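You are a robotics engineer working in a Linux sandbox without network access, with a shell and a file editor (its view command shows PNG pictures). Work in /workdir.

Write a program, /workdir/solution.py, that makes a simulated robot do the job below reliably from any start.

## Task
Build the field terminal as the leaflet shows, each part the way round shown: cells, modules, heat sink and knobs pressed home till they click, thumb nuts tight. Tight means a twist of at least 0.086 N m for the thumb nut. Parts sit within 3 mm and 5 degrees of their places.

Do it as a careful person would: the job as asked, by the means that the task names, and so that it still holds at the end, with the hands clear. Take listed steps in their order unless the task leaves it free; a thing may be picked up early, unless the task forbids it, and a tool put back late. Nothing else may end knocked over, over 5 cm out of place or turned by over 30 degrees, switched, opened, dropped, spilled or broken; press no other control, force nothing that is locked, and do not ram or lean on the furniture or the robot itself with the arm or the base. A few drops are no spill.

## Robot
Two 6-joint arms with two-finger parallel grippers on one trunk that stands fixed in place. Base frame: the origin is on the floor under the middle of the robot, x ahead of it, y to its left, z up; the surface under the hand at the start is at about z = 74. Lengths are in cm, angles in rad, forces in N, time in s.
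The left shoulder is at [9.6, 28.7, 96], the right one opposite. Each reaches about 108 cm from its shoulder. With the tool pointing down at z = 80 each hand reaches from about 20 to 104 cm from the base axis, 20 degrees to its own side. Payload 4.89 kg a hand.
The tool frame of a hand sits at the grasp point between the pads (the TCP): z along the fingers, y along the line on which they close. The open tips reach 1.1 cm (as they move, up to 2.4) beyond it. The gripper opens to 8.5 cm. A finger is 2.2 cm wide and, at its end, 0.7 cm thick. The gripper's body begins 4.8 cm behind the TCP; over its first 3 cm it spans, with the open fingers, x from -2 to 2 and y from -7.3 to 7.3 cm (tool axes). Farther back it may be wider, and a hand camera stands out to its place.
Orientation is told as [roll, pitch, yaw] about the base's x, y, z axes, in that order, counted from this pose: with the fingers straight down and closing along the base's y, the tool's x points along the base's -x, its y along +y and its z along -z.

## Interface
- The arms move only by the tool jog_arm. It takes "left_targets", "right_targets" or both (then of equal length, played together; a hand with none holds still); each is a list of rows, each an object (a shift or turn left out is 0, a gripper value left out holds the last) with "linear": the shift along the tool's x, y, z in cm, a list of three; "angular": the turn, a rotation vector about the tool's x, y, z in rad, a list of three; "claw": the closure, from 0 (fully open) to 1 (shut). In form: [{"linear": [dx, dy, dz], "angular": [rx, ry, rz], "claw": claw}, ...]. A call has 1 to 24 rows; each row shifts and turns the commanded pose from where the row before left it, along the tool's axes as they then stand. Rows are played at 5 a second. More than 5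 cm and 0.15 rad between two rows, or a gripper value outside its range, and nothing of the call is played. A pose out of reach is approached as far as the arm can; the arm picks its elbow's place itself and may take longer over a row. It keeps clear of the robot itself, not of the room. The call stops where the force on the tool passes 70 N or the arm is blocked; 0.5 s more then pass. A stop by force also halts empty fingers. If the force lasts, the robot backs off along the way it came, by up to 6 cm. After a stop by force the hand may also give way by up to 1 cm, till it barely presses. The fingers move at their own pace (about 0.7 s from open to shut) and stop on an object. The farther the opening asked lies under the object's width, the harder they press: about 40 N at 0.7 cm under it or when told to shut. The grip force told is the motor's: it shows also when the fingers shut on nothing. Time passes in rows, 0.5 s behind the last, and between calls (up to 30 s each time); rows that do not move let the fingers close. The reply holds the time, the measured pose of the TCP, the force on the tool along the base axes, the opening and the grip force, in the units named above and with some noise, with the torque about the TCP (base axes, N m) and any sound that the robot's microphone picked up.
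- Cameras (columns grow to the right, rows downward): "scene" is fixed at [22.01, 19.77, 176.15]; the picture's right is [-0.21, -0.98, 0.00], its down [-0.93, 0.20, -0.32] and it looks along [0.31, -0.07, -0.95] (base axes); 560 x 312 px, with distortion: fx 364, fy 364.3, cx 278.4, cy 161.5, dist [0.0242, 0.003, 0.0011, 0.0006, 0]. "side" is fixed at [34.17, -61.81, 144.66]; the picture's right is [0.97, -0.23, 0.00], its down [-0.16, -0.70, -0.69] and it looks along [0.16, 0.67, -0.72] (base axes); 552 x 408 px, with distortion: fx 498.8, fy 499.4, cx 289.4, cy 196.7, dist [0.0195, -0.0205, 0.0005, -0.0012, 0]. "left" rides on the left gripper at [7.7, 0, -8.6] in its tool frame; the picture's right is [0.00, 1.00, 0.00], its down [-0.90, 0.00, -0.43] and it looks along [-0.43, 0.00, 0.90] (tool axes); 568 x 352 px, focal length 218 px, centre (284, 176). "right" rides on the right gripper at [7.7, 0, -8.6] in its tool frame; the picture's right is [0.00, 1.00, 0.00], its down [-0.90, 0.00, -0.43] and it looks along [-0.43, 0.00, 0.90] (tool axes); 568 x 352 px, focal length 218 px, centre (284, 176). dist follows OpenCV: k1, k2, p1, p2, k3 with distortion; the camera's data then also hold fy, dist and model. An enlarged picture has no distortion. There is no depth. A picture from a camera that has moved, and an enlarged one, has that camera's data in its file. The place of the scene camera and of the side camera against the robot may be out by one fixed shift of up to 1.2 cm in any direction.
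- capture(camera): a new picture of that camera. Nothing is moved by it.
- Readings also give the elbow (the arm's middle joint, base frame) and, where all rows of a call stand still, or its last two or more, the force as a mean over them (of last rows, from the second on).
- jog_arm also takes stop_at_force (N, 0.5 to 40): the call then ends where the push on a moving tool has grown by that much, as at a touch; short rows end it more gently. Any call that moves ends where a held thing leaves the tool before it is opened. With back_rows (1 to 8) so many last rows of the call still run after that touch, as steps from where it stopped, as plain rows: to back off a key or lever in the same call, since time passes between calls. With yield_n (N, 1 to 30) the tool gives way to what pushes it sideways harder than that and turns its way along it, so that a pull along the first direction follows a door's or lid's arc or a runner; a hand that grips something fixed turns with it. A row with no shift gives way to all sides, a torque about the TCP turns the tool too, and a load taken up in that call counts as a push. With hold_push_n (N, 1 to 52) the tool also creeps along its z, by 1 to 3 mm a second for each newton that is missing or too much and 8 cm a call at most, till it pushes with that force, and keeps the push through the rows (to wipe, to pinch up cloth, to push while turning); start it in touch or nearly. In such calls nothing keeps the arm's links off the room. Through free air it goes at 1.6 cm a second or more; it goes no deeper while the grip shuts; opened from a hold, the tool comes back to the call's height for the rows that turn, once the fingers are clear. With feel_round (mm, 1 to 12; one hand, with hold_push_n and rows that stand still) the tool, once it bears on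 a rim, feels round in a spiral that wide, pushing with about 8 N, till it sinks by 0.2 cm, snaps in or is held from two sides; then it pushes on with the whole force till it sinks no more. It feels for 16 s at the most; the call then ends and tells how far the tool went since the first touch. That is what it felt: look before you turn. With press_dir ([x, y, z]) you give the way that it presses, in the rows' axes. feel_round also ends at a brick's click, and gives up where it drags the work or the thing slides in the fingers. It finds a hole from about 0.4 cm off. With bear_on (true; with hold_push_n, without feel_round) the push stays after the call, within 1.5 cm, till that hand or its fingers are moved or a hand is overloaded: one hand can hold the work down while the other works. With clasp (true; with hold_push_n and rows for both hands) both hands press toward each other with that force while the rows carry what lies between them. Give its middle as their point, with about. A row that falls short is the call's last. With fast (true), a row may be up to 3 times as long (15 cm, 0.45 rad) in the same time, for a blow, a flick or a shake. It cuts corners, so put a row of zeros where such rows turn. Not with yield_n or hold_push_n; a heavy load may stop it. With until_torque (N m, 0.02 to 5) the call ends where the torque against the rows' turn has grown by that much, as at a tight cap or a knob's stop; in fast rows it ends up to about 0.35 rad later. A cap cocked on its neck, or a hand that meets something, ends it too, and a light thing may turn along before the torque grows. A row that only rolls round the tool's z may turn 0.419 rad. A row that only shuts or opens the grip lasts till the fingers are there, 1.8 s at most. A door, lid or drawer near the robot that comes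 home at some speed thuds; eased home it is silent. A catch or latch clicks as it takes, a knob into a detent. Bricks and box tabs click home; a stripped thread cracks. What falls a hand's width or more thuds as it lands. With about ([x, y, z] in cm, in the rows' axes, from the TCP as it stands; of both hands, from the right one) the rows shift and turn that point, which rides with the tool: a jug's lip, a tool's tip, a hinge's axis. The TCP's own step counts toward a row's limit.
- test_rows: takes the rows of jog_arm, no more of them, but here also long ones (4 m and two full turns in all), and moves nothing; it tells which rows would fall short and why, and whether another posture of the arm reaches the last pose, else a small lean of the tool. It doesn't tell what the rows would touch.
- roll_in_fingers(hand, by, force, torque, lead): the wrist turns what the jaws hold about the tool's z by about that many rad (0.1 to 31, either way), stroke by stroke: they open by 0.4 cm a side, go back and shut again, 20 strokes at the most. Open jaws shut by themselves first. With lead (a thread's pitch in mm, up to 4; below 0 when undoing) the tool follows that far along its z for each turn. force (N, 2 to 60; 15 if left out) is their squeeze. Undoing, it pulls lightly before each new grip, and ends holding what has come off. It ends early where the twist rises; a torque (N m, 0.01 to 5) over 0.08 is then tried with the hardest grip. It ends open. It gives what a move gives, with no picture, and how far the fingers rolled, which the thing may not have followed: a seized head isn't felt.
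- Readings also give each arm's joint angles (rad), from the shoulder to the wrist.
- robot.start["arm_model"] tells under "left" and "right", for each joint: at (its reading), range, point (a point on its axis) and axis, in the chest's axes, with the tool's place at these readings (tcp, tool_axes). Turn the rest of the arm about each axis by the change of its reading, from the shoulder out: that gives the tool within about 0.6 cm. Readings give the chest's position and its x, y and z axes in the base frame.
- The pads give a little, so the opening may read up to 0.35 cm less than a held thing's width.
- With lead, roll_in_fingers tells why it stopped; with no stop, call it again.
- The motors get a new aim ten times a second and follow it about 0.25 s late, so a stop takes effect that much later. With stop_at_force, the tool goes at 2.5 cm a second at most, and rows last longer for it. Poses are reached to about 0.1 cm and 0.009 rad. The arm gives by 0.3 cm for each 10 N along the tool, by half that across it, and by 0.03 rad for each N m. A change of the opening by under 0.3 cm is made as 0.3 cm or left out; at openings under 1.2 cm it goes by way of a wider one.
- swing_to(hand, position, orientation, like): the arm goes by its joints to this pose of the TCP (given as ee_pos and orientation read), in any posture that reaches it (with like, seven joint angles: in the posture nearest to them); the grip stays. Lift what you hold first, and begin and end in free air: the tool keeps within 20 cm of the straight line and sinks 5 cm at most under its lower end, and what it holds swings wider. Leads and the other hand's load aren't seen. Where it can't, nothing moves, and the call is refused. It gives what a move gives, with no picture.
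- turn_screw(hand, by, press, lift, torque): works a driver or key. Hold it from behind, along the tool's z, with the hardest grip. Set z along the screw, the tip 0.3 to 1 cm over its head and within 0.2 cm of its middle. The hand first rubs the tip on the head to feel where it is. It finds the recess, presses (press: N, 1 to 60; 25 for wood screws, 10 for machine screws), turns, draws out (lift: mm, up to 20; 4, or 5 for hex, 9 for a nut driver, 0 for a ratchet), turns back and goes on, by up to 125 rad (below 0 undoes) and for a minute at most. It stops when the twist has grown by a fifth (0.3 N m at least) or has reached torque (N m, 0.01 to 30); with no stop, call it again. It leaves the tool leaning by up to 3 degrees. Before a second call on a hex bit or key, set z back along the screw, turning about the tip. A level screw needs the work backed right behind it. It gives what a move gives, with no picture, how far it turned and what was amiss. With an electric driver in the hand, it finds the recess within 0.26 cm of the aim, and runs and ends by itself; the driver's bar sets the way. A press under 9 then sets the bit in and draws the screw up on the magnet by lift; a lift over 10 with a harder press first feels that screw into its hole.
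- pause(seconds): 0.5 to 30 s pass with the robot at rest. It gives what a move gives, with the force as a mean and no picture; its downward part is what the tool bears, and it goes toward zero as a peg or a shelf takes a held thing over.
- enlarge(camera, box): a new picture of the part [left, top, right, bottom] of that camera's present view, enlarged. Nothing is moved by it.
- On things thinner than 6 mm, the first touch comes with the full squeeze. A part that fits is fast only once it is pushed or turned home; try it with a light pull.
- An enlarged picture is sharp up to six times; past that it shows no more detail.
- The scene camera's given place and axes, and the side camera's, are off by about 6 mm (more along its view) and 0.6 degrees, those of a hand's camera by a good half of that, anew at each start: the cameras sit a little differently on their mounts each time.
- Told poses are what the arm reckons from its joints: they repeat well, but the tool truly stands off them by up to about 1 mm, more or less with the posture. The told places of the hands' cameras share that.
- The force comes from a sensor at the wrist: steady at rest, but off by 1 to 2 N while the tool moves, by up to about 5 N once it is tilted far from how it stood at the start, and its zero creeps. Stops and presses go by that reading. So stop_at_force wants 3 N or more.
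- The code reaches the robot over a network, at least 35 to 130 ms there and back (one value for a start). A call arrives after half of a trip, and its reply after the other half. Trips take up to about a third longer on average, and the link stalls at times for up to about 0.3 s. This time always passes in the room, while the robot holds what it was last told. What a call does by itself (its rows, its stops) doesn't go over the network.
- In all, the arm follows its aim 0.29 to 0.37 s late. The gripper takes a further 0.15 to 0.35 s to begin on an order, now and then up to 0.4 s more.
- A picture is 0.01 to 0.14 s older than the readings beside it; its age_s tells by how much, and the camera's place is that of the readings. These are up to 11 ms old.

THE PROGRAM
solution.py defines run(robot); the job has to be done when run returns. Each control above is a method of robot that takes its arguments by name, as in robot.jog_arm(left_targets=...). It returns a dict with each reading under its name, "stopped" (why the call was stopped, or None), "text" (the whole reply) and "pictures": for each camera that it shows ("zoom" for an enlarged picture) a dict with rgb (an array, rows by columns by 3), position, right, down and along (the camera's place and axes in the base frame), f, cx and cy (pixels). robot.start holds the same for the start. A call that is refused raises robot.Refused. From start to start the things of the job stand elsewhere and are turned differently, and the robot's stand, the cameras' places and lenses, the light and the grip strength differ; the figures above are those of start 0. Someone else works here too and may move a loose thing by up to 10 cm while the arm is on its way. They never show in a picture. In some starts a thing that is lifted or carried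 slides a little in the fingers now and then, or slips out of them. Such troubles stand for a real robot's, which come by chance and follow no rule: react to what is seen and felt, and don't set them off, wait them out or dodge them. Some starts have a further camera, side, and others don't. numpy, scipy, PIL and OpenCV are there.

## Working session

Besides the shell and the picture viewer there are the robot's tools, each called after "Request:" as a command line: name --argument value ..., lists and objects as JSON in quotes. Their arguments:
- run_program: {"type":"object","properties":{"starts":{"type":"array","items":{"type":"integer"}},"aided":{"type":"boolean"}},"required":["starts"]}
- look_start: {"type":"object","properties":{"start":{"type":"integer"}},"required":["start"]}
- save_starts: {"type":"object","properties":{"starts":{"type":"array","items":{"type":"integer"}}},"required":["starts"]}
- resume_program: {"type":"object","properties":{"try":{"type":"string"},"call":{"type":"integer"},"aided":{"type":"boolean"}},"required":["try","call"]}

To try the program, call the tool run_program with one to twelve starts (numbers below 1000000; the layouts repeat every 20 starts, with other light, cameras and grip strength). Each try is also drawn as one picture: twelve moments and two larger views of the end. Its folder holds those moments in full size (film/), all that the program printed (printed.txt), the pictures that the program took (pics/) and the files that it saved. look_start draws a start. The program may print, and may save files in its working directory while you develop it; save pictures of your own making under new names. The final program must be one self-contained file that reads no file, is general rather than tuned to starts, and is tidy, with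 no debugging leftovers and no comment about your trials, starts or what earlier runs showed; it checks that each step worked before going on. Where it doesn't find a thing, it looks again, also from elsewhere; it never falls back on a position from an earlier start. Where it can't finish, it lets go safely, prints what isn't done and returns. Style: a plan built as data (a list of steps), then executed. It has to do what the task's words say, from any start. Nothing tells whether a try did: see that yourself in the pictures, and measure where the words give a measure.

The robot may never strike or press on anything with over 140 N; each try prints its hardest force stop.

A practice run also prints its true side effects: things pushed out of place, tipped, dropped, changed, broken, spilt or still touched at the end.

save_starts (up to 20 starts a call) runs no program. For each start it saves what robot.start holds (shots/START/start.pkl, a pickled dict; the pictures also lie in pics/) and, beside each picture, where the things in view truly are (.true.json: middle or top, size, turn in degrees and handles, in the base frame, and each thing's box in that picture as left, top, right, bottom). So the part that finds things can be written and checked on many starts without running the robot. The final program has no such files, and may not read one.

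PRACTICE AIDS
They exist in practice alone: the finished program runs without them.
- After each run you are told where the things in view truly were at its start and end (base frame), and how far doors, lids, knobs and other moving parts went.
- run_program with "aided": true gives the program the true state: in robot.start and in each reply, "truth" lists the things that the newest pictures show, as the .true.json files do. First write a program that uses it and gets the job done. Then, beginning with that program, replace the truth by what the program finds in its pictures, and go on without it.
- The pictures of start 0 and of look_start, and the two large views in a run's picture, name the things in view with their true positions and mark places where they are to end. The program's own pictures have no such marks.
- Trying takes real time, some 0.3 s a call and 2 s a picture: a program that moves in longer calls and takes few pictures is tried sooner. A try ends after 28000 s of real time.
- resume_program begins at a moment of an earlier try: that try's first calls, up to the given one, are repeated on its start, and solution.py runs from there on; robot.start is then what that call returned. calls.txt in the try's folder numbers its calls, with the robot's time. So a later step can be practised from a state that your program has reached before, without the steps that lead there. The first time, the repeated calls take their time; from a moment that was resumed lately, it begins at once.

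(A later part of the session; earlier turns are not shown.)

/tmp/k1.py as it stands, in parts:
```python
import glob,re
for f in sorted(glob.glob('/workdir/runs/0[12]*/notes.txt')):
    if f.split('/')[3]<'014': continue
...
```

Request:
run_program --starts '[73,75,79,81,63,80,82,83,84,85,86,87]'

```text
start 73: the program ran to its end; ended at 1658 s after 640 calls; force stops 0; side effects: none; picture: runs/023_start73/film.png
truly, at the start (base frame, cm): terminal case middle [68.5, 1.3, 76.6], turned -90.0 degrees; round speaker middle [78.5, -27.8, 74.6], turned 75.0 degrees; keyboard unit middle [46.6, -1.4, 74.5], turned 91.0 degrees; display unit middle [73.8, -16.5, 74.4], turned -73.0 degrees; face plate middle [71.1, 18.2, 75.5], turned -94.0 degrees; battery cell middle [86.7, -24.4, 74.9], turned 56.0 degrees; battery cell middle [54.8, -33.0, 74.9], turned -165.0 degrees; processor module middle [58.3, -12.9, 74.5], turned 8.0 degrees; heat sink middle [83.9, -5.1, 74.6], turned 142.0 degrees; radio module middle [50.0, -24.4, 74.5], turned -114.0 degrees; thumb nut middle [43.4, 8.7, 74.5], turned 13.0 degrees; thumb nut middle [83.3, 26.9, 74.5], turned -131.0 degrees; thumb nut middle [42.2, 19.7, 74.5], turned -135.0 degrees; thumb nut middle [53.7, -1.0, 74.5], turned -30.0 degrees; encoder knob middle [56.8, 9.0, 74.7], turned 64.0 degrees; encoder knob middle [52.9, 24.8, 74.7], turned -9.0 degrees
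truly, at the end (base frame, cm): terminal case middle [68.5, 1.2, 76.6], turned -90.0 degrees; round speaker middle [68.9, 1.2, 75.2], turned 119.0 degrees; keyboard unit middle [64.4, 1.3, 77.2], turned -90.0 degrees; display unit middle [72.6, 1.2, 77.1], turned 90.0 degrees; face plate middle [68.5, 1.2, 77.9], turned -90.0 degrees; battery cell middle [65.4, 1.2, 75.6], turned -90.0 degrees; battery cell middle [62.3, 1.2, 75.6], turned -90.0 degrees; processor module middle [73.3, 3.5, 75.1], turned -90.0 degrees; heat sink middle [73.3, 3.2, 76.0], turned 180.0 degrees; radio module middle [73.3, -1.6, 75.1], turned -90.0 degrees; thumb nut middle [76.3, 6.6, 78.8], turned -19.0 degrees; thumb nut middle [76.2, -4.3, 78.8], turned -144.0 degrees; thumb nut middle [60.7, -4.2, 78.8], turned -173.0 degrees; thumb nut middle [60.8, 6.7, 78.8], turned -77.0 degrees; encoder knob middle [68.5, 5.3, 79.0], turned 45.0 degrees; encoder knob middle [68.5, -2.9, 79.0], turned -40.0 degrees
The terminal is built.

start 75: the program ran to its end; ended at 1770 s after 671 calls; force stops 0; side effects: none; picture: runs/023_start75/film.png
truly, at the start (base frame, cm): terminal case middle [69.5, -3.1, 76.6], turned -97.0 degrees; round speaker middle [86.2, -29.7, 74.6], turned -39.0 degrees; keyboard unit middle [52.4, -2.4, 74.5], turned -67.0 degrees; display unit middle [78.4, -19.2, 74.4], turned 92.0 degrees; face plate middle [66.2, 15.1, 75.5], turned -91.0 degrees; battery cell middle [64.8, -19.8, 74.9], turned -48.0 degrees; battery cell middle [82.7, 0.6, 74.9], turned -104.0 degrees; processor module middle [79.0, -30.8, 74.5], turned 164.0 degrees; heat sink middle [88.9, -35.0, 74.6], turned 120.0 degrees; radio module middle [73.1, -39.5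, 74.5], turned 146.0 degrees; thumb nut middle [53.7, 14.4, 74.5], turned -40.0 degrees; thumb nut middle [66.2, 28.3, 74.5], turned -170.0 degrees; thumb nut middle [89.5, 19.1, 74.5], turned 127.0 degrees; thumb nut middle [79.6, 11.5, 74.5], turned 15.0 degrees; encoder knob middle [82.5, 26.6, 74.7], turned -34.0 degrees; encoder knob middle [76.1, 26.3, 74.7], turned 41.0 degrees
truly, at the end (base frame, cm): terminal case middle [69.4, -2.8, 76.6], turned -98.0 degrees; round speaker middle [69.8, -2.8, 75.2], turned -47.0 degrees; keyboard unit middle [65.4, -2.2, 77.2], turned -98.0 degrees; display unit middle [73.5, -3.3, 77.1], turned 82.0 degrees; face plate middle [69.5, -2.8, 77.9], turned -98.0 degrees; battery cell middle [63.3, -1.9, 75.6], turned -98.0 degrees; battery cell middle [66.4, -2.3, 75.6], turned -98.0 degrees; processor module middle [74.5, -1.2, 75.1], turned -98.0 degrees; heat sink middle [74.5, -1.5, 76.0], turned -98.0 degrees; radio module middle [73.8, -6.2, 75.1], turned -98.0 degrees; thumb nut middle [77.9, 1.5, 78.8], turned -59.0 degrees; thumb nut middle [76.3, -9.3, 78.8], turned -163.0 degrees; thumb nut middle [61.0, -7.1, 78.8], turned 140.0 degrees; thumb nut middle [62.5, 3.7, 78.8], turned -81.0 degrees; encoder knob middle [70.0, 1.3, 79.0], turned -71.0 degrees; encoder knob middle [68.9, -6.8, 79.0], turned 3.0 degrees
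The terminal is built.

start 79: the program ran to its end; ended at 1641 s after 605 calls; force stops 0; side effects: none; picture: runs/023_start79/film.png
truly, at the start (base frame, cm): terminal case middle [66.9, 1.8, 76.6], turned -96.0 degrees; round speaker middle [43.6, -0.2, 74.6], turned 47.0 degrees; keyboard unit middle [61.5, -13.2, 74.5], turned 126.0 degrees; display unit middle [58.9, -35.1, 74.4], turned -2.0 degrees; face plate middle [59.3, 22.2, 75.5], turned -98.0 degrees; battery cell middle [47.3, -13.3, 74.9], turned 16.0 degrees; battery cell middle [50.6, 9.7, 74.9], turned 88.0 degrees; processor module middle [86.6, -27.9, 74.5], turned -4.0 degrees; heat sink middle [69.9, -22.7, 74.6], turned 59.0 degrees; radio module middle [71.2, -14.6, 74.5], turned 177.0 degrees; thumb nut middle [65.0, 40.5, 74.5], turned 145.0 degrees; thumb nut middle [55.1, 6.0, 74.5], turned -7.0 degrees; thumb nut middle [81.9, 29.1, 74.5], turned 56.0 degrees; thumb nut middle [65.2, 35.7, 74.5], turned 161.0 degrees; encoder knob middle [79.8, 22.1, 74.7], turned -91.0 degrees; encoder knob middle [79.4, 9.7, 74.7], turned 6.0 degrees
truly, at the end (base frame, cm): terminal case middle [66.9, 2.0, 76.6], turned -96.0 degrees; round speaker middle [67.1, 1.9, 75.2], turned 11.0 degrees; keyboard unit middle [62.8, 2.4, 77.2], turned -96.0 degrees; display unit middle [71.0, 1.5, 77.1], turned 84.0 degrees; face plate middle [66.9, 2.0, 77.9], turned -96.0 degrees; battery cell middle [63.8, 2.3, 75.6], turned -96.0 degrees; battery cell middle [60.7, 2.6, 75.6], turned -96.0 degrees; processor module middle [71.9, 3.8, 75.1], turned -96.0 degrees; heat sink middle [71.8, 3.5, 76.0], turned 85.0 degrees; radio module middle [71.4, -1.3, 75.1], turned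 -96.0 degrees; thumb nut middle [75.1, 6.6, 78.8], turned 168.0 degrees; thumb nut middle [59.7, 8.2, 78.8], turned -40.0 degrees; thumb nut middle [74.0, -4.2, 78.8], turned 21.0 degrees; thumb nut middle [58.6, -2.7, 78.8], turned 127.0 degrees; encoder knob middle [67.3, 6.0, 79.0], turned -97.0 degrees; encoder knob middle [66.5, -2.1, 79.0], turned -26.0 degrees
The terminal is built.

start 81: the program ran to its end; ended at 1673 s after 639 calls; force stops 0; side effects: none; picture: runs/023_start81/film.png
truly, at the start (base frame, cm): terminal case middle [66.6, 2.6, 76.6], turned -90.0 degrees; round speaker middle [51.9, -1.2, 74.6], turned 65.0 degrees; keyboard unit middle [75.8, -23.0, 74.5], turned -178.0 degrees; display unit middle [77.2, -9.3, 74.4], turned 175.0 degrees; face plate middle [68.5, 18.0, 75.5], turned -90.0 degrees; battery cell middle [52.1, -28.9, 74.9], turned -48.0 degrees; battery cell middle [57.9, -18.1, 74.9], turned -39.0 degrees; processor module middle [92.7, -28.9, 74.5], turned -4.0 degrees; heat sink middle [49.7, -8.3, 74.6], turned 49.0 degrees; radio module middle [80.7, 13.7, 74.5], turned -74.0 degrees; thumb nut middle [51.7, 7.8, 74.5], turned 12.0 degrees; thumb nut middle [53.9, 11.7, 74.5], turned 155.0 degrees; thumb nut middle [81.5, 20.4, 74.5], turned -87.0 degrees; thumb nut middle [68.1, 28.9, 74.5], turned 102.0 degrees; encoder knob middle [63.9, 31.5, 74.7], turned -9.0 degrees; encoder knob middle [51.7, 16.8, 74.7], turned 51.0 degrees
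truly, at the end (base frame, cm): terminal case middle [66.5, 2.4, 76.6], turned -90.0 degrees; round speaker middle [66.8, 2.4, 75.2], turned 49.0 degrees; keyboard unit middle [62.4, 2.4, 77.2], turned -90.0 degrees; display unit middle [70.6, 2.4, 77.1], turned -90.0 degrees; face plate middle [66.6, 2.4, 77.9], turned -90.0 degrees; battery cell middle [60.3, 2.4, 75.6], turned -91.0 degrees; battery cell middle [63.4, 2.4, 75.6], turned -90.0 degrees; processor module middle [71.3, 4.7, 75.1], turned -91.0 degrees; heat sink middle [71.3, 4.4, 76.0], turned 0.0 degrees; radio module middle [71.3, -0.4, 75.1], turned -90.0 degrees; thumb nut middle [74.3, 7.8, 78.8], turned -86.0 degrees; thumb nut middle [58.7, -3.0, 78.8], turned 129.0 degrees; thumb nut middle [74.2, -3.1, 78.8], turned -138.0 degrees; thumb nut middle [58.8, 7.9, 78.8], turned 48.0 degrees; encoder knob middle [66.5, -1.7, 79.0], turned -6.0 degrees; encoder knob middle [66.5, 6.5, 79.0], turned 95.0 degrees
The terminal is built.

start 63: the program ran to its end; ended at 1816 s after 734 calls; force stops 0; side effects: none; picture: runs/023_start63/film.png
truly, at the start (base frame, cm): terminal case middle [59.1, 5.5, 76.6], turned -86.0 degrees; round speaker middle [87.2, -21.9, 74.6], turned -148.0 degrees; keyboard unit middle [57.3, -9.8, 74.5], turned -94.0 degrees; display unit middle [39.8, -8.3, 74.4], turned 67.0 degrees; face plate middle [61.2, 27.8, 75.5], turned -80.0 degrees; battery cell middle [69.1, -17.3, 74.9], turned 67.0 degrees; battery cell middle [39.5, 14.2, 74.9], turned 56.0 degrees; processor module middle [30.9, -9.0, 74.5], turned 86.0 degrees; heat sink middle [62.7, -25.5, 74.6], turned 109.0 degrees; radio module middle [42.8, -23.2, 74.5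], turned 165.0 degrees; thumb nut middle [62.1, 47.0, 74.5], turned -155.0 degrees; thumb nut middle [48.5, 37.8, 74.5], turned 44.0 degrees; thumb nut middle [39.6, 28.9, 74.5], turned -20.0 degrees; thumb nut middle [73.8, 28.3, 74.5], turned 133.0 degrees; encoder knob middle [44.0, 24.3, 74.7], turned -148.0 degrees; encoder knob middle [73.5, 4.2, 74.7], turned 109.0 degrees
truly, at the end (base frame, cm): terminal case middle [59.1, 5.7, 76.6], turned -87.0 degrees; keyboard unit middle [55.0, 5.4, 77.2], turned -87.0 degrees; display unit middle [63.2, 5.9, 77.1], turned 93.0 degrees; face plate middle [59.2, 5.7, 77.9], turned -87.0 degrees; battery cell middle [56.0, 5.5, 75.6], turned -87.0 degrees; battery cell middle [52.9, 5.4, 75.6], turned -88.0 degrees; processor module middle [63.8, 8.2, 75.1], turned -88.0 degrees; heat sink middle [63.8, 7.9, 76.1], turned -178.0 degrees; radio module middle [64.0, 3.1, 75.1], turned -87.0 degrees; thumb nut middle [66.6, 11.5, 78.8], turned 131.0 degrees; thumb nut middle [51.6, -0.1, 78.8], turned -48.0 degrees; thumb nut middle [51.1, 10.7, 78.8], turned -68.0 degrees; thumb nut middle [67.1, 0.6, 78.8], turned 109.0 degrees; encoder knob middle [58.9, 9.8, 79.0], turned -119.0 degrees; encoder knob middle [59.3, 1.6, 79.0], turned 83.0 degrees; dust brush middle [55.2, 55.5, 77.6], turned -90.0 degrees
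The terminal is built.

start 80: the program ran to its end; ended at 1711 s after 644 calls; force stops 0; side effects: none; picture: runs/023_start80/film.png
truly, at the start (base frame, cm): terminal case middle [58.5, 5.5, 76.6], turned -90.0 degrees; round speaker middle [46.9, -14.9, 74.6], turned -105.0 degrees; keyboard unit middle [61.6, -11.0, 74.5], turned -99.0 degrees; display unit middle [40.6, -5.3, 74.4], turned -166.0 degrees; face plate middle [60.7, 26.3, 75.5], turned -87.0 degrees; battery cell middle [52.9, -8.3, 74.9], turned -75.0 degrees; battery cell middle [41.6, 15.0, 74.9], turned 43.0 degrees; processor module middle [74.0, -7.8, 74.5], turned -110.0 degrees; heat sink middle [70.8, -25.4, 74.6], turned 144.0 degrees; radio module middle [74.1, -19.2, 74.5], turned -80.0 degrees; thumb nut middle [82.3, 31.1, 74.5], turned 59.0 degrees; thumb nut middle [43.7, 25.8, 74.5], turned -79.0 degrees; thumb nut middle [65.2, 43.3, 74.5], turned -82.0 degrees; thumb nut middle [71.3, 2.2, 74.5], turned -48.0 degrees; encoder knob middle [71.8, -1.9, 74.7], turned 62.0 degrees; encoder knob middle [72.5, 12.8, 74.7], turned -3.0 degrees
truly, at the end (base frame, cm): terminal case middle [58.3, 5.6, 76.6], turned -89.0 degrees; round speaker middle [58.7, 5.6, 75.2], turned -108.0 degrees; keyboard unit middle [54.3, 5.5, 77.2], turned -89.0 degrees; display unit middle [62.5, 5.6, 77.1], turned -89.0 degrees; face plate middle [58.3, 5.6, 77.9], turned -89.0 degrees; battery cell middle [52.1, 5.5, 75.6], turned -89.0 degrees; battery cell middle [55.2, 5.5, 75.6], turned -89.0 degrees; processor module middle [63.1, 7.9, 75.1], turned -89.0 degrees; heat sink middle [63.1, 7.6, 76.0], turned -179.0 degrees; radio module middle [63.2,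 2.8, 75.1], turned -90.0 degrees; thumb nut middle [50.7, 0.0, 78.8], turned 69.0 degrees; thumb nut middle [66.0, 11.1, 78.8], turned -134.0 degrees; thumb nut middle [66.2, 0.2, 78.8], turned -151.0 degrees; thumb nut middle [50.5, 10.9, 78.8], turned -112.0 degrees; encoder knob middle [58.4, 1.5, 79.0], turned 92.0 degrees; encoder knob middle [58.3, 9.7, 79.0], turned -33.0 degrees
The terminal is built.

start 82: the program ran to its end; ended at 1758 s after 687 calls; force stops 0; side effects: none; picture: runs/023_start82/film.png
truly, at the start (base frame, cm): terminal case middle [65.4, 7.7, 76.6], turned -91.0 degrees; round speaker middle [78.4, 1.3, 74.6], turned 39.0 degrees; keyboard unit middle [57.0, -6.9, 74.5], turned -89.0 degrees; display unit middle [66.8, -8.0, 74.4], turned -66.0 degrees; face plate middle [67.0, 23.9, 75.5], turned -83.0 degrees; battery cell middle [77.5, -15.2, 74.9], turned 87.0 degrees; battery cell middle [41.8, -23.2, 74.9], turned -4.0 degrees; processor module middle [44.3, -3.7, 74.5], turned -77.0 degrees; heat sink middle [78.2, -7.0, 74.6], turned 127.0 degrees; radio module middle [75.3, -22.3, 74.5], turned 4.0 degrees; thumb nut middle [51.9, 25.0, 74.5], turned -37.0 degrees; thumb nut middle [50.4, 20.0, 74.5], turned 53.0 degrees; thumb nut middle [73.6, 34.1, 74.5], turned 93.0 degrees; thumb nut middle [78.2, 34.1, 74.5], turned -123.0 degrees; encoder knob middle [77.8, 8.8, 74.7], turned -12.0 degrees; encoder knob middle [44.1, 10.8, 74.7], turned -141.0 degrees
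truly, at the end (base frame, cm): terminal case middle [65.5, 7.7, 76.6], turned -92.0 degrees; round speaker middle [65.9, 7.7, 75.2], turned 40.0 degrees; keyboard unit middle [61.4, 7.9, 77.2], turned -92.0 degrees; display unit middle [69.6, 7.6, 77.1], turned 88.0 degrees; face plate middle [65.5, 7.7, 77.9], turned -92.0 degrees; battery cell middle [62.4, 7.8, 75.6], turned -92.0 degrees; battery cell middle [59.3, 8.0, 75.6], turned -93.0 degrees; processor module middle [70.4, 9.8, 75.1], turned -92.0 degrees; heat sink middle [70.4, 9.5, 76.0], turned 88.0 degrees; radio module middle [70.2, 4.7, 75.1], turned -92.0 degrees; thumb nut middle [58.0, 13.5, 78.8], turned -63.0 degrees; thumb nut middle [73.1, 1.9, 78.8], turned -83.0 degrees; thumb nut middle [73.5, 12.8, 78.8], turned 58.0 degrees; thumb nut middle [57.6, 2.6, 78.8], turned 174.0 degrees; encoder knob middle [65.7, 11.8, 79.0], turned -15.0 degrees; encoder knob middle [65.4, 3.6, 79.0], turned -145.0 degrees
The terminal is built.

start 83: the program ran to its end; ended at 1695 s after 635 calls; force stops 0; side effects: none; picture: runs/023_start83/film.png
truly, at the start (base frame, cm): terminal case middle [59.1, 5.5, 76.6], turned -86.0 degrees; round speaker middle [87.2, -21.9, 74.6], turned -148.0 degrees; keyboard unit middle [57.3, -9.8, 74.5], turned -94.0 degrees; display unit middle [39.8, -8.3, 74.4], turned 67.0 degrees; face plate middle [61.2, 27.8, 75.5], turned -80.0 degrees; battery cell middle [69.1, -17.3, 74.9], turned 67.0 degrees; battery cell middle [39.5, 14.2, 74.9], turned 56.0 degrees; processor module middle [30.9, -9.0, 74.5], turned 86.0 degrees; heat sink middle [62.7, -25.5, 74.6], turned 109.0 degrees; radio module middle [42.8, -23.2, 74.5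], turned 165.0 degrees; thumb nut middle [62.1, 47.0, 74.5], turned -155.0 degrees; thumb nut middle [48.5, 37.8, 74.5], turned 44.0 degrees; thumb nut middle [39.6, 28.9, 74.5], turned -20.0 degrees; thumb nut middle [73.8, 28.3, 74.5], turned 133.0 degrees; encoder knob middle [44.0, 24.3, 74.7], turned -148.0 degrees; encoder knob middle [73.5, 4.2, 74.7], turned 109.0 degrees
truly, at the end (base frame, cm): terminal case middle [59.0, 5.4, 76.6], turned -87.0 degrees; round speaker middle [59.3, 5.5, 75.2], turned -81.0 degrees; keyboard unit middle [55.0, 5.1, 77.2], turned -86.0 degrees; display unit middle [63.2, 5.6, 77.1], turned 93.0 degrees; face plate middle [59.1, 5.4, 77.9], turned -87.0 degrees; battery cell middle [55.9, 5.2, 75.6], turned -87.0 degrees; battery cell middle [52.8, 5.1, 75.6], turned -87.0 degrees; processor module middle [63.7, 8.0, 75.1], turned -87.0 degrees; heat sink middle [63.7, 7.7, 76.0], turned 93.0 degrees; radio module middle [64.0, 2.9, 75.1], turned -87.0 degrees; thumb nut middle [51.0, 10.4, 78.8], turned 151.0 degrees; thumb nut middle [51.6, -0.5, 78.8], turned -35.0 degrees; thumb nut middle [66.5, 11.3, 78.8], turned -79.0 degrees; thumb nut middle [67.1, 0.4, 78.8], turned 105.0 degrees; encoder knob middle [58.8, 9.5, 79.0], turned -134.0 degrees; encoder knob middle [59.3, 1.3, 79.0], turned 91.0 degrees
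The terminal is built.

start 84: the program ran to its end; ended at 1626 s after 619 calls; force stops 0; side effects: none; picture: runs/023_start84/film.png
truly, at the start (base frame, cm): terminal case middle [65.4, -8.4, 76.6], turned 88.0 degrees; round speaker middle [87.5, -34.7, 74.6], turned -90.0 degrees; keyboard unit middle [36.7, -13.8, 74.5], turned 23.0 degrees; display unit middle [57.9, -19.7, 74.4], turned 0.0 degrees; face plate middle [60.8, 11.9, 75.5], turned -90.0 degrees; battery cell middle [52.0, -45.4, 74.9], turned -81.0 degrees; battery cell middle [69.8, -21.7, 74.9], turned 43.0 degrees; processor module middle [39.2, -35.4, 74.5], turned -104.0 degrees; heat sink middle [57.4, -44.8, 74.6], turned 102.0 degrees; radio module middle [39.0, -22.9, 74.5], turned -175.0 degrees; thumb nut middle [48.6, 15.3, 74.5], turned -69.0 degrees; thumb nut middle [49.6, -3.0, 74.5], turned 52.0 degrees; thumb nut middle [57.6, 26.1, 74.5], turned -1.0 degrees; thumb nut middle [78.7, 27.6, 74.5], turned 56.0 degrees; encoder knob middle [42.9, 13.5, 74.7], turned -104.0 degrees; encoder knob middle [73.3, 23.4, 74.7], turned 166.0 degrees
truly, at the end (base frame, cm): terminal case middle [65.3, -7.9, 76.6], turned 89.0 degrees; round speaker middle [65.0, -7.9, 75.2], turned -92.0 degrees; keyboard unit middle [69.4, -8.0, 77.2], turned 88.0 degrees; display unit middle [61.2, -7.9, 77.1], turned 89.0 degrees; face plate middle [65.2, -8.0, 77.9], turned 89.0 degrees; battery cell middle [68.4, -8.0, 75.6], turned 88.0 degrees; battery cell middle [71.5, -8.1, 75.6], turned 88.0 degrees; processor module middle [60.4, -10.1, 75.1], turned 89.0 degrees; heat sink middle [60.4, -9.8, 76.0], turned 89.0 degrees; radio module middle [60.5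, -5.0, 75.1], turned 88.0 degrees; thumb nut middle [73.2, -2.7, 78.8], turned -113.0 degrees; thumb nut middle [57.4, -13.2, 78.8], turned 9.0 degrees; thumb nut middle [72.9, -13.6, 78.8], turned -2.0 degrees; thumb nut middle [57.7, -2.3, 78.8], turned -81.0 degrees; encoder knob middle [65.2, -12.0, 79.0], turned -150.0 degrees; encoder knob middle [65.4, -3.8, 79.0], turned 165.0 degrees
The terminal is built.

start 85: the program ran to its end; ended at 1697 s after 628 calls; force stops 0; side effects: none; picture: runs/023_start85/film.png
truly, at the start (base frame, cm): terminal case middle [64.8, 1.3, 76.6], turned -92.0 degrees; round speaker middle [68.6, -10.6, 74.6], turned 153.0 degrees; keyboard unit middle [45.0, -1.6, 74.5], turned -46.0 degrees; display unit middle [83.0, -27.3, 74.4], turned 172.0 degrees; face plate middle [62.3, 20.2, 75.5], turned -82.0 degrees; battery cell middle [67.8, -18.8, 74.9], turned -136.0 degrees; battery cell middle [48.8, -18.1, 74.9], turned 167.0 degrees; processor module middle [62.1, -33.7, 74.5], turned 14.0 degrees; heat sink middle [77.5, 14.0, 74.6], turned 20.0 degrees; radio module middle [75.1, -13.7, 74.5], turned -29.0 degrees; thumb nut middle [76.5, 21.3, 74.5], turned 133.0 degrees; thumb nut middle [73.6, 31.8, 74.5], turned -128.0 degrees; thumb nut middle [65.9, 38.7, 74.5], turned -1.0 degrees; thumb nut middle [82.5, 29.2, 74.5], turned -90.0 degrees; encoder knob middle [47.1, 8.0, 74.7], turned 100.0 degrees; encoder knob middle [41.5, 8.5, 74.7], turned -34.0 degrees
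truly, at the end (base frame, cm): terminal case middle [64.6, 1.4, 76.6], turned -94.0 degrees; round speaker middle [64.9, 1.4, 75.2], turned 59.0 degrees; keyboard unit middle [60.5, 1.6, 77.2], turned -94.0 degrees; display unit middle [68.7, 1.2, 77.1], turned -94.0 degrees; face plate middle [64.6, 1.4, 77.9], turned -93.0 degrees; battery cell middle [58.4, 1.8, 75.6], turned -94.0 degrees; battery cell middle [61.5, 1.6, 75.6], turned -94.0 degrees; processor module middle [69.5, 3.4, 75.1], turned -94.0 degrees; heat sink middle [69.5, 3.1, 76.0], turned -4.0 degrees; radio module middle [69.2, -1.7, 75.1], turned -94.0 degrees; thumb nut middle [72.0, -4.5, 78.8], turned 36.0 degrees; thumb nut middle [72.7, 6.3, 78.8], turned -164.0 degrees; thumb nut middle [56.5, -3.5, 78.8], turned -20.0 degrees; thumb nut middle [57.2, 7.3, 78.8], turned -125.0 degrees; encoder knob middle [64.3, -2.7, 79.0], turned 72.0 degrees; encoder knob middle [64.9, 5.5, 79.0], turned -39.0 degrees
The terminal is built.

start 86: the program ran to its end; ended at 1611 s after 593 calls; force stops 0; side effects: none; picture: runs/023_start86/film.png
truly, at the start (base frame, cm): terminal case middle [56.5, 1.7, 76.6], turned -84.0 degrees; round speaker middle [47.0, -36.2, 74.6], turned -1.0 degrees; keyboard unit middle [35.5, -14.0, 74.5], turned 81.0 degrees; display unit middle [58.3, -15.5, 74.4], turned 26.0 degrees; face plate middle [62.4, 18.7, 75.5], turned -100.0 degrees; battery cell middle [73.0, -5.5, 74.9], turned 179.0 degrees; battery cell middle [48.8, -17.0, 74.9], turned -100.0 degrees; processor module middle [65.8, -24.8, 74.5], turned 16.0 degrees; heat sink middle [70.7, -10.8, 74.6], turned -35.0 degrees; radio module middle [69.3, -19.2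, 74.5], turned 102.0 degrees; thumb nut middle [78.0, 30.6, 74.5], turned 107.0 degrees; thumb nut middle [75.0, 6.9, 74.5], turned -170.0 degrees; thumb nut middle [55.6, 34.1, 74.5], turned -59.0 degrees; thumb nut middle [76.3, 0.5, 74.5], turned -171.0 degrees; encoder knob middle [49.0, 14.1, 74.7], turned 24.0 degrees; encoder knob middle [42.1, 26.9, 74.7], turned -127.0 degrees
truly, at the end (base frame, cm): terminal case middle [56.5, 1.7, 76.6], turned -84.0 degrees; round speaker middle [56.8, 1.7, 75.2], turned 20.0 degrees; keyboard unit middle [52.5, 1.2, 77.2], turned -83.0 degrees; display unit middle [60.6, 2.2, 77.1], turned 96.0 degrees; face plate middle [56.6, 1.8, 77.9], turned -83.0 degrees; battery cell middle [50.4, 1.0, 75.6], turned -83.0 degrees; battery cell middle [53.4, 1.4, 75.6], turned -83.0 degrees; processor module middle [61.0, 4.6, 75.1], turned -84.0 degrees; heat sink middle [61.1, 4.2, 76.1], turned -84.0 degrees; radio module middle [61.6, -0.5, 75.1], turned -84.0 degrees; thumb nut middle [64.8, -2.8, 78.8], turned 90.0 degrees; thumb nut middle [48.2, 6.3, 78.8], turned 143.0 degrees; thumb nut middle [63.6, 8.0, 78.8], turned -166.0 degrees; thumb nut middle [49.4, -4.6, 78.8], turned 138.0 degrees; encoder knob middle [57.0, -2.3, 79.0], turned 79.0 degrees; encoder knob middle [56.1, 5.8, 79.0], turned -145.0 degrees
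The terminal is built.

start 87: the program ran to its end; ended at 1612 s after 603 calls; force stops 0; side effects: none; picture: runs/023_start87/film.png
truly, at the start (base frame, cm): terminal case middle [61.8, 7.6, 76.6], turned -88.0 degrees; round speaker middle [37.6, -20.8, 74.6], turned 147.0 degrees; keyboard unit middle [46.0, 1.0, 74.5], turned 74.0 degrees; display unit middle [70.7, -12.8, 74.4], turned -95.0 degrees; face plate middle [63.8, 23.0, 75.5], turned -88.0 degrees; battery cell middle [56.5, -16.0, 74.9], turned -25.0 degrees; battery cell middle [45.0, -13.7, 74.9], turned -150.0 degrees; processor module middle [84.9, -22.3, 74.5], turned 52.0 degrees; heat sink middle [69.9, -23.6, 74.6], turned -45.0 degrees; radio module middle [62.8, -6.5, 74.5], turned -157.0 degrees; thumb nut middle [57.4, 32.7, 74.5], turned 57.0 degrees; thumb nut middle [88.9, 31.0, 74.5], turned -175.0 degrees; thumb nut middle [74.4, -2.9, 74.5], turned -79.0 degrees; thumb nut middle [51.0, 26.9, 74.5], turned -37.0 degrees; encoder knob middle [76.4, 19.0, 74.7], turned -131.0 degrees; encoder knob middle [42.7, 16.1, 74.7], turned -13.0 degrees
truly, at the end (base frame, cm): terminal case middle [61.8, 7.8, 76.6], turned -89.0 degrees; round speaker middle [62.1, 7.9, 75.2], turned 133.0 degrees; keyboard unit middle [57.7, 7.7, 77.2], turned -89.0 degrees; display unit middle [65.9, 7.9, 77.1], turned -89.0 degrees; face plate middle [61.8, 7.8, 77.9], turned -89.0 degrees; battery cell middle [58.7, 7.8, 75.6], turned -89.0 degrees; battery cell middle [55.6, 7.7, 75.6], turned -88.0 degrees; processor module middle [66.5, 10.2, 75.1], turned -89.0 degrees; heat sink middle [66.5, 9.9, 76.0], turned 1.0 degrees; radio module middle [66.7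, 5.1, 75.1], turned -88.0 degrees; thumb nut middle [69.4, 13.5, 78.8], turned 32.0 degrees; thumb nut middle [54.2, 2.2, 78.8], turned 154.0 degrees; thumb nut middle [69.7, 2.6, 78.8], turned -108.0 degrees; thumb nut middle [53.9, 13.1, 78.8], turned -84.0 degrees; encoder knob middle [61.9, 3.7, 79.0], turned -160.0 degrees; encoder knob middle [61.7, 11.9, 79.0], turned -27.0 degrees
The terminal is built.
```

```bash
cd /workdir; grep -E "TROUBLE|STOP|Error|thud|changes|put down|located" runs/023_*/notes.txt | sed 's/runs\/023_start//; s/\/notes.txt//' | cut -c1-170; echo; grep -h eased runs/023_start8[0-2]/notes.txt | head -24; cat /tmp/k1.py | head -30
```

```text
63:[221 376s]   located 0.74 [ 87.46 -21.93  74.61] 3.09 False
63:[228 392s]   located 0.0 [71.1  30.27 75.3 ] 0.0 True
63:[234 404s]   located 0.4 [73.65  3.72 74.48] 3.02 False
63:[240 416s]   located 0.26 [68.55 21.45 76.27] 1.36 False
63:[247 432s]   located 0.29 [ 47.53 -22.93  76.56] 1.19 False
63:[309 502s]   located 0.66 [ 87.33 -21.83  74.97] 0.07 True
63:[322 535s]   put down [ 64.42 -16.96  74.08] 0.01 -0.49
63:[524 869s] TROUBLE the knob 2 is not in the fingers as it should be
63:[527 879s]   put down [51.06 20.08 74.05] 0.0 0.0
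63:[691 1590s] TROUBLE the thumb nut 4 is not in the fingers as it should be
63:[694 1600s]   put down [ 52.58 -10.04  73.68] 0.01 0.0
73:[101 161s] TROUBLE the radio module is not in the fingers as it should be
73:[105 174s]   put down [ 64.63 -19.9   74.04] 0.01 0.01
73:[161 265s] TROUBLE the processor module is not in the fingers as it should be
73:[165 279s]   put down [ 49.48 -13.98  73.98] 0.0 -0.01
75:[98 162s]   put down [ 64.74 -39.57  74.02] 0.0 -0.25
75:[146 251s] TROUBLE the processor module is not in the fingers as it should be
75:[150 265s]   put down [ 54.02 -17.04  74.  ] 0.0 0.06
75:[224 397s]   put down [ 54.04 -16.92  73.99] 0.0 0.0
75:[239 419s]    STOP stopped in row 7 (right hand): the held thing left the tool; the commanded pose is now the measured one
75:[239 419s] TROUBLE the right arm was stopped: stopped in row 7 (right hand): the held thing left the tool; the commanded pose is now the measured one
75:[242 424s]   changes False [(50.8, -16.0, 0.77)]
75:[248 432s]   located 0.96 [ 50.58 -16.08  74.96] 0.0 True
75:[318 556s]    STOP stopped in row 5 (right hand): the held thing left the tool; the commanded pose is now the measured one
75:[318 556s] TROUBLE the right arm was stopped: stopped in row 5 (right hand): the held thing left the tool; the commanded pose is now the measured one
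75:[322 564s]   changes False [(88.3, -34.9, 0.67)]
75:[328 571s]   located 0.84 [ 88.69 -35.14  74.63] 0.01 True
79:[282 520s]   put down [ 43.56 -31.99  73.96] 0.01 0.5
80:[128 214s]   put down [ 49.38 -30.5   74.01] 0.0 0.0
80:[280 489s]   put down [ 51.18 -28.89  74.06] 0.01 0.5
80:[603 1492s]   put down [74.97 39.43 74.  ] 0.0 -0.5
81:[130 222s]   put down [ 64.37 -36.51  74.01] 0.0 -0.25
81:[399 681s] TROUBLE the knob 1 is not in the fingers as it should be
81:[403 693s]   put down [48.08 -1.06 73.86] 0.03 -0.03
82:[326 545s] TROUBLE the heat sink does not go in
82:[330 558s]   put down [47.97  3.97 74.14] 0.0 -0.02
83:[218 382s]   located 0.95 [ 87.22 -21.93  74.79] 0.05 True
83:[231 417s]   put down [ 64.44 -15.63  74.02] 0.01 -0.5
83:[279 500s]    STOP stopped in row 6 (right hand): the held thing left the tool; the commanded pose is now the measured one
83:[279 500s]    HEARD thud
83:[279 500s] TROUBLE the right arm was stopped: stopped in row 6 (right hand): the held thing left the tool; the commanded pose is now the measured one
83:[281 502s]   changes False [(63.0, -24.4, 0.78)]
83:[287 510s]   located 0.8 [ 63.08 -24.31  74.7 ] 0.07 True
85:[159 273s]    STOP stopped in row 18 (right hand): the held thing left the tool; the commanded pose is now the measured one
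85:[159 273s] TROUBLE the right arm was stopped: stopped in row 18 (right hand): the held thing left the tool; the commanded pose is now the measured one
85:[161 277s]   changes True [(61.6, 5.3, 0.68)]
85:[167 285s]   located 0.84 [61.05  5.43 76.9 ] 0.01 False
85:[179 317s]   put down [ 40.56 -11.03  74.02] 0.01 0.0
85:[311 556s]    STOP stopped in row 11 (right hand): the held thing left the tool; the commanded pose is now the measured one
85:[311 556s]    HEARD thud
85:[311 556s] TROUBLE the right arm was stopped: stopped in row 11 (right hand): the held thing left the tool; the commanded pose is now the measured one
85:[314 565s]   changes True [(75.0, -14.2, 0.47)]
85:[321 580s]   located 0.84 [ 74.79 -14.82  74.56] 0.01 True
87:[131 225s]   put down [ 59.99 -32.    73.99] 0.0 -0.0
87:[558 1390s]   put down [74.87 38.08 73.95] 0.0 -0.5

[107 175s]   eased [ 0.4 -0.4  3.2] [0.02 0.   0.18]
[153 262s]   eased [2.1 0.5 1.4] [ 0.   -0.01  0.13]
[181 311s]   eased [0.1 0.2 2.4] [-0.01 -0.01  0.08]
[214 374s]   eased [0.4 0.5 1. ] [0.02 0.02 0.09]
[307 543s]   eased [ 0.4 -0.4  4.5] [0.   0.03 0.18]
[427 749s]   eased [0.3 0.2 0.4] [0.02 0.   0.11]
[456 792s]   eased [-0.8  0.8  4.1] [-0.03  0.06  0.17]
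[107 174s]   eased [-1.6  0.8  5.1] [-0.01 -0.05  0.17]
[154 267s]   eased [ 1.2 -1.1  4.5] [ 0.   -0.05  0.19]
[183 316s]   eased [ 0.5 -0.6  0.3] [ 0.01 -0.01  0.08]
[213 367s]   eased [0.6 0.4 0.3] [0.   0.02 0.09]
[284 486s]   eased [1.2 2.2 5.7] [-0.02  0.04  0.17]
[447 762s]   eased [-1.3  0.7  6. ] [0.02 0.   0.17]
[476 807s]   eased [-1.1  0.3  3.8] [-0.01  0.    0.17]
[107 182s]   eased [-0.3 -0.6  2.6] [ 0.   -0.01  0.11]
[139 241s]   eased [-1.9 -1.4  6. ] [-0.03 -0.01  0.18]
[168 293s]   eased [-0.5 -0.2  3.2] [ 0.02 -0.01  0.11]
[197 346s]   eased [-0.8 -0.9  2.2] [0.  0.  0.1]
[371 628s]   eased [ 1.4 -0.5  7.2] [ 0.04 -0.02  0.18]
[490 837s]   eased [ 0.  -0.1  2.1] [ 0.02 -0.01  0.11]
[520 883s]   eased [ 0.1 -0.2  2.2] [-0.01  0.01  0.09]
import glob,re
for f in sorted(glob.glob('/workdir/runs/0[12]*/notes.txt')):
    if f.split('/')[3]<'014': continue
    cur=None; out=[]
    for l in open(f):
        m=re.search(r'===== (.*)',l)
        if m: cur=m.group(1); out.append([cur,0])
        if 'touch [' in l and out: out[-1][1]+=1
    bad=[f'{a}:{b}' for a,b in out if b>1]
    print(f.split('/')[3],len(out),bad)
```

View /workdir/runs/023_start82/film.png

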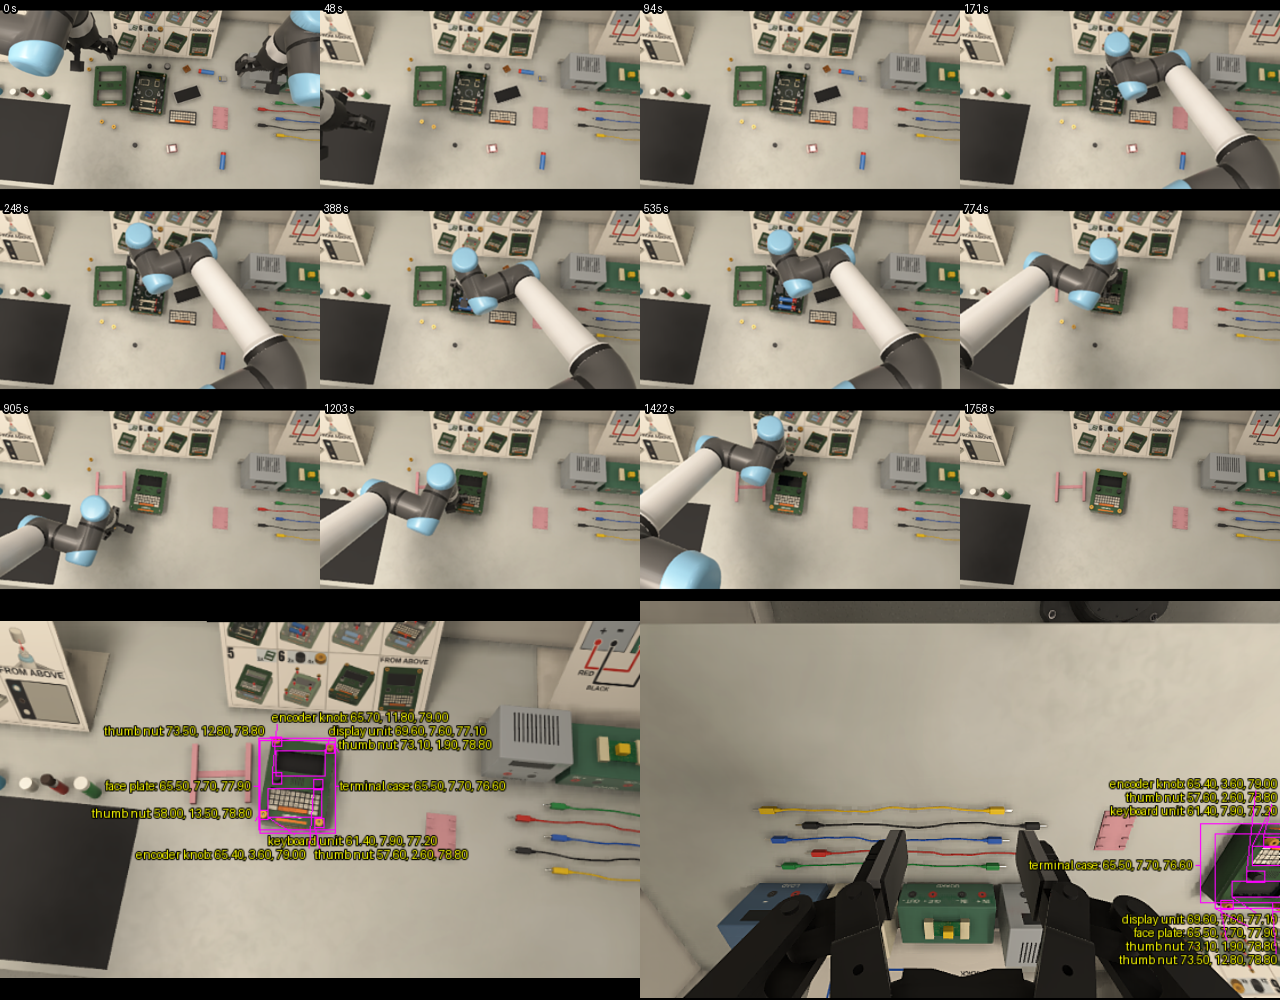

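```bash
cd /workdir && python3 /tmp/k1.py | grep ^023; awk '/===== heat sink/{f=1} /===== display/{f=0} f' runs/023_start82/notes.txt | grep -v "  case" | cut -c1-190
```

```text
023_start63 17 []
023_start73 17 []
023_start75 18 []
023_start79 15 ['knob 2:2']
023_start80 15 []
023_start81 16 ['knob 1:3']
023_start82 16 ['heat sink:9', 'heat sink:3']
023_start83 16 []
023_start84 15 ['heat sink:5', 'knob 1:2']
023_start85 17 []
023_start86 15 ['heat sink:2']
023_start87 15 []
[232 403s] ===== heat sink
[234 405s]   grasp [78.1  -7.13 74.56] 0.0 ('right', 0.0, 0, 0, 0, 0.0, 2.3)
[236 408s]   nearby [(0.95, 77.9, -7.1)]
[237 408s]   close look [ 0.1   0.12  0.    0.   -0.   -0.02] 0.97
[241 416s]   at grasp [ 0.   -0.    0.03 -0.   -0.    0.  ] tool [-0.04  0.01 -0.05] 0.91
[242 418s]   shut 2.6 22.0 [-0.1 -0.2  0. ]
[243 418s]   load [0.06 0.07 0.  ]/0.90 [0.02 0.07 0.06]/0.90 [0.03 0.06 0.04]/0.90 [-0.    0.    0.01]
[243 418s]   slide [-0.06  0.07 -0.  ]
[249 430s]   load [-0.11 -0.01 -0.01]/0.94 [ 0.01 -0.01 -0.2 ]/0.98 [-0.03 -0.01 -0.18]/0.99 [-0.    0.03 -0.01]
[249 430s]   slide [ 0.11 -0.01  0.01]
[252 435s]   align [-0.01 -0.02  0.01] [-0.01  0.   -0.01]
[253 437s]   touch [-0.04  0.    0.44] [-0.7 -0.3  0.4]
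[254 439s]   push [-0.04 -0.    0.4 ] [-2.1  0.7  7.1]
[258 443s]   load [ 0.01 -0.01 -0.01]/0.95 [ 0.12 -0.01 -0.18]/0.99 [ 0.12 -0.   -0.21]/0.99 [0.01 0.03 0.  ]
[258 443s]   slide [-0.01 -0.01  0.01]
[260 446s]   align [ 0.03 -0.02 -0.14] [-0. -0.  0.]
[261 448s]   touch [ 0.04 -0.02  0.39] [-0.7 -0.1  1.2]
[262 450s]   push [ 0.06 -0.01  0.36] [-1.9 -0.7  7.3]
[266 454s]   load [ 0.01  0.01 -0.01]/0.95 [ 0.12  0.01 -0.16]/0.98 [ 0.12  0.02 -0.2 ]/0.99 [ 0.    0.03 -0.  ]
[266 454s]   slide [-0.02  0.01  0.01]
[269 460s]   align [ 0.03  0.01 -0.01] [0. 0. 0.]
[270 462s]   touch [0.02 0.05 0.41] [0.2 0.2 0.8]
[271 464s]   push [0.05 0.07 0.38] [ 0.5 -0.1  6.9]
[275 468s]   load [ 0.04 -0.03 -0.01]/0.97 [ 0.12 -0.03 -0.11]/0.99 [ 0.12 -0.03 -0.15]/0.99 [0.   0.02 0.  ]
[275 468s]   slide [-0.05 -0.03  0.01]
[278 473s]   align [ 0.03  0.   -0.04] [ 0.  0. -0.]
[279 475s]   touch [-0.01 -0.01  0.36] [-0.6  0.   0.8]
[280 477s]   push [-0.   -0.01  0.33] [-2.7 -1.3  7.6]
[284 481s]   load [ 0.01  0.04 -0.01]/0.96 [ 0.07  0.04 -0.1 ]/0.99 [ 0.07  0.04 -0.12]/0.99 [-0.    0.02  0.  ]
[284 481s]   slide [-0.02  0.04  0.01]
[286 484s]   align [ 0.01 -0.01 -0.04] [-0. -0.  0.]
[287 486s]   touch [0.04 0.03 0.38] [-0.3  0.1  0.5]
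[288 488s]   push [0.06 0.06 0.35] [-2.2 -1.5  7.3]
[292 492s]   load [-0.02 -0.03 -0.01]/0.96 [ 0.07 -0.03 -0.14]/0.99 [ 0.06 -0.03 -0.14]/0.99 [-0.    0.02 -0.  ]
[292 492s]   slide [ 0.01 -0.03  0.01]
[294 495s]   align [-0.01 -0.   -0.08] [ 0.  0. -0.]
[295 497s]   touch [-0.03  0.02  0.5 ] [ 0.5 -0.1  0.3]
[296 499s]   push [-0.02  0.02  0.49] [-2.1 -1.5  7.4]
[300 503s]   load [ 0.   -0.01 -0.01]/0.98 [ 0.06 -0.   -0.09]/0.99 [ 0.05 -0.   -0.09]/0.99 [0.   0.02 0.  ]
[300 503s]   slide [-0.01 -0.01  0.01]
[303 509s]   align [-0.01  0.02  0.01] [ 0.   -0.01 -0.01]
[304 511s]   touch [0.04 0.01 0.32] [-0.3 -0.4  0.4]
[305 513s]   push [0.08 0.04 0.3 ] [-1.9 -1.5  7.4]
[309 517s]   load [-0.01  0.02 -0.01]/0.98 [ 0.05  0.02 -0.09]/0.99 [ 0.04  0.02 -0.09]/0.99 [0.   0.02 0.  ]
[309 517s]   slide [0.01 0.02 0.01]
[314 527s]   align [-0.01 -0.03  0.03] [0.   0.01 0.  ]
[315 529s]   touch [ 0.03 -0.04  0.34] [-0.3  0.   1.2]
[316 531s]   push [ 0.04 -0.03  0.31] [-2.7 -1.5  7.6]
[320 535s]   load [ 0.01  0.   -0.01]/0.98 [ 0.06  0.   -0.07]/0.99 [ 0.07  0.01 -0.1 ]/0.99 [ 0.    0.01 -0.  ]
[320 535s]   slide [-0.01  0.    0.01]
[322 538s]   align [ 0.    0.02 -0.09] [-0. -0.  0.]
[323 540s]   touch [0.04 0.01 0.34] [0.4 0.  0.5]
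[324 542s]   push [0.05 0.01 0.32] [ 1.3 -0.3  6.9]
[326 545s] TROUBLE the heat sink does not go in
[326 545s] ===== heat sink
[330 558s]   put down [47.97  3.97 74.14] 0.0 -0.02
[332 563s]   grasp [47.97  3.97 74.56] 0.0 ('right', 0.0, 0, 0, 0, 0.0, 2.3)
[334 564s]   nearby [(0.96, 48.0, 4.0)]
[335 564s]   close look [ 0.02 -0.01 -0.   -0.   -0.    0.  ] 0.98
[339 572s]   at grasp [-0.    0.    0.08 -0.    0.   -0.  ] tool [ 0.02  0.07 -0.01] 0.92
[340 575s]   shut 2.6 20.8 [0.3 0.7 0.3]
[341 575s]   load [0.01 0.03 0.  ]/0.93 [-0.    0.03  0.01]/0.93 [-0.03  0.03  0.04]/0.93 [-0.    0.01 -0.  ]
[341 575s]   slide [-0.01  0.03 -0.  ]
[347 589s]   load [-0.04  0.03 -0.01]/0.99 [ 0.    0.03 -0.07]/0.99 [ 0.02  0.03 -0.08]/0.99 [-0.   -0.01  0.  ]
[347 589s]   slide [0.04 0.03 0.01]
[349 592s]   align [-0.01  0.02 -0.  ] [-0. -0.  0.]
[350 594s]   touch [0.01 0.01 0.3 ] [-0.1  0.1  0.5]
[351 596s]   push [0.02 0.02 0.29] [-2.1 -1.3  7.2]
[355 601s]   load [ 0.03  0.06 -0.01]/0.99 [ 0.05  0.06 -0.05]/0.99 [ 0.08  0.06 -0.08]/0.99 [ 0. -0.  0.]
[355 601s]   slide [-0.03  0.06  0.01]
[358 606s]   align [-0.01  0.01 -0.03] [-0.    0.    0.01]
[359 608s]   touch [-0.06  0.    0.29] [0.  0.1 0. ]
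[360 610s]   push [-0.06  0.02  0.28] [-2.4 -1.3  7.2]
[364 615s]   load [ 0.01 -0.07 -0.  ]/0.99 [ 0.03 -0.07 -0.02]/0.99 [ 0.07 -0.07 -0.06]/0.99 [ 0.   -0.01  0.  ]
[364 615s]   slide [-0.01 -0.07  0.  ]
[367 620s]   align [0.01 0.01 0.01] [0. 0. 0.]
[368 623s]   touch [0.03 0.03 0.26] [0.6 0.2 0.3]
[369 625s]   push 15 0.23 [-3.1 -2.9 14.5]
[370 627s]    HEARD snap
[370 627s]   push 25 0.08 [-3.  -4.  23.9]
[371 628s]   eased [ 1.4 -0.5  7.2] [ 0.04 -0.02  0.18]
[377 636s]   seated [ 0.01  0.01  0.07  0.01 -0.01  0.  ] 0.94
```

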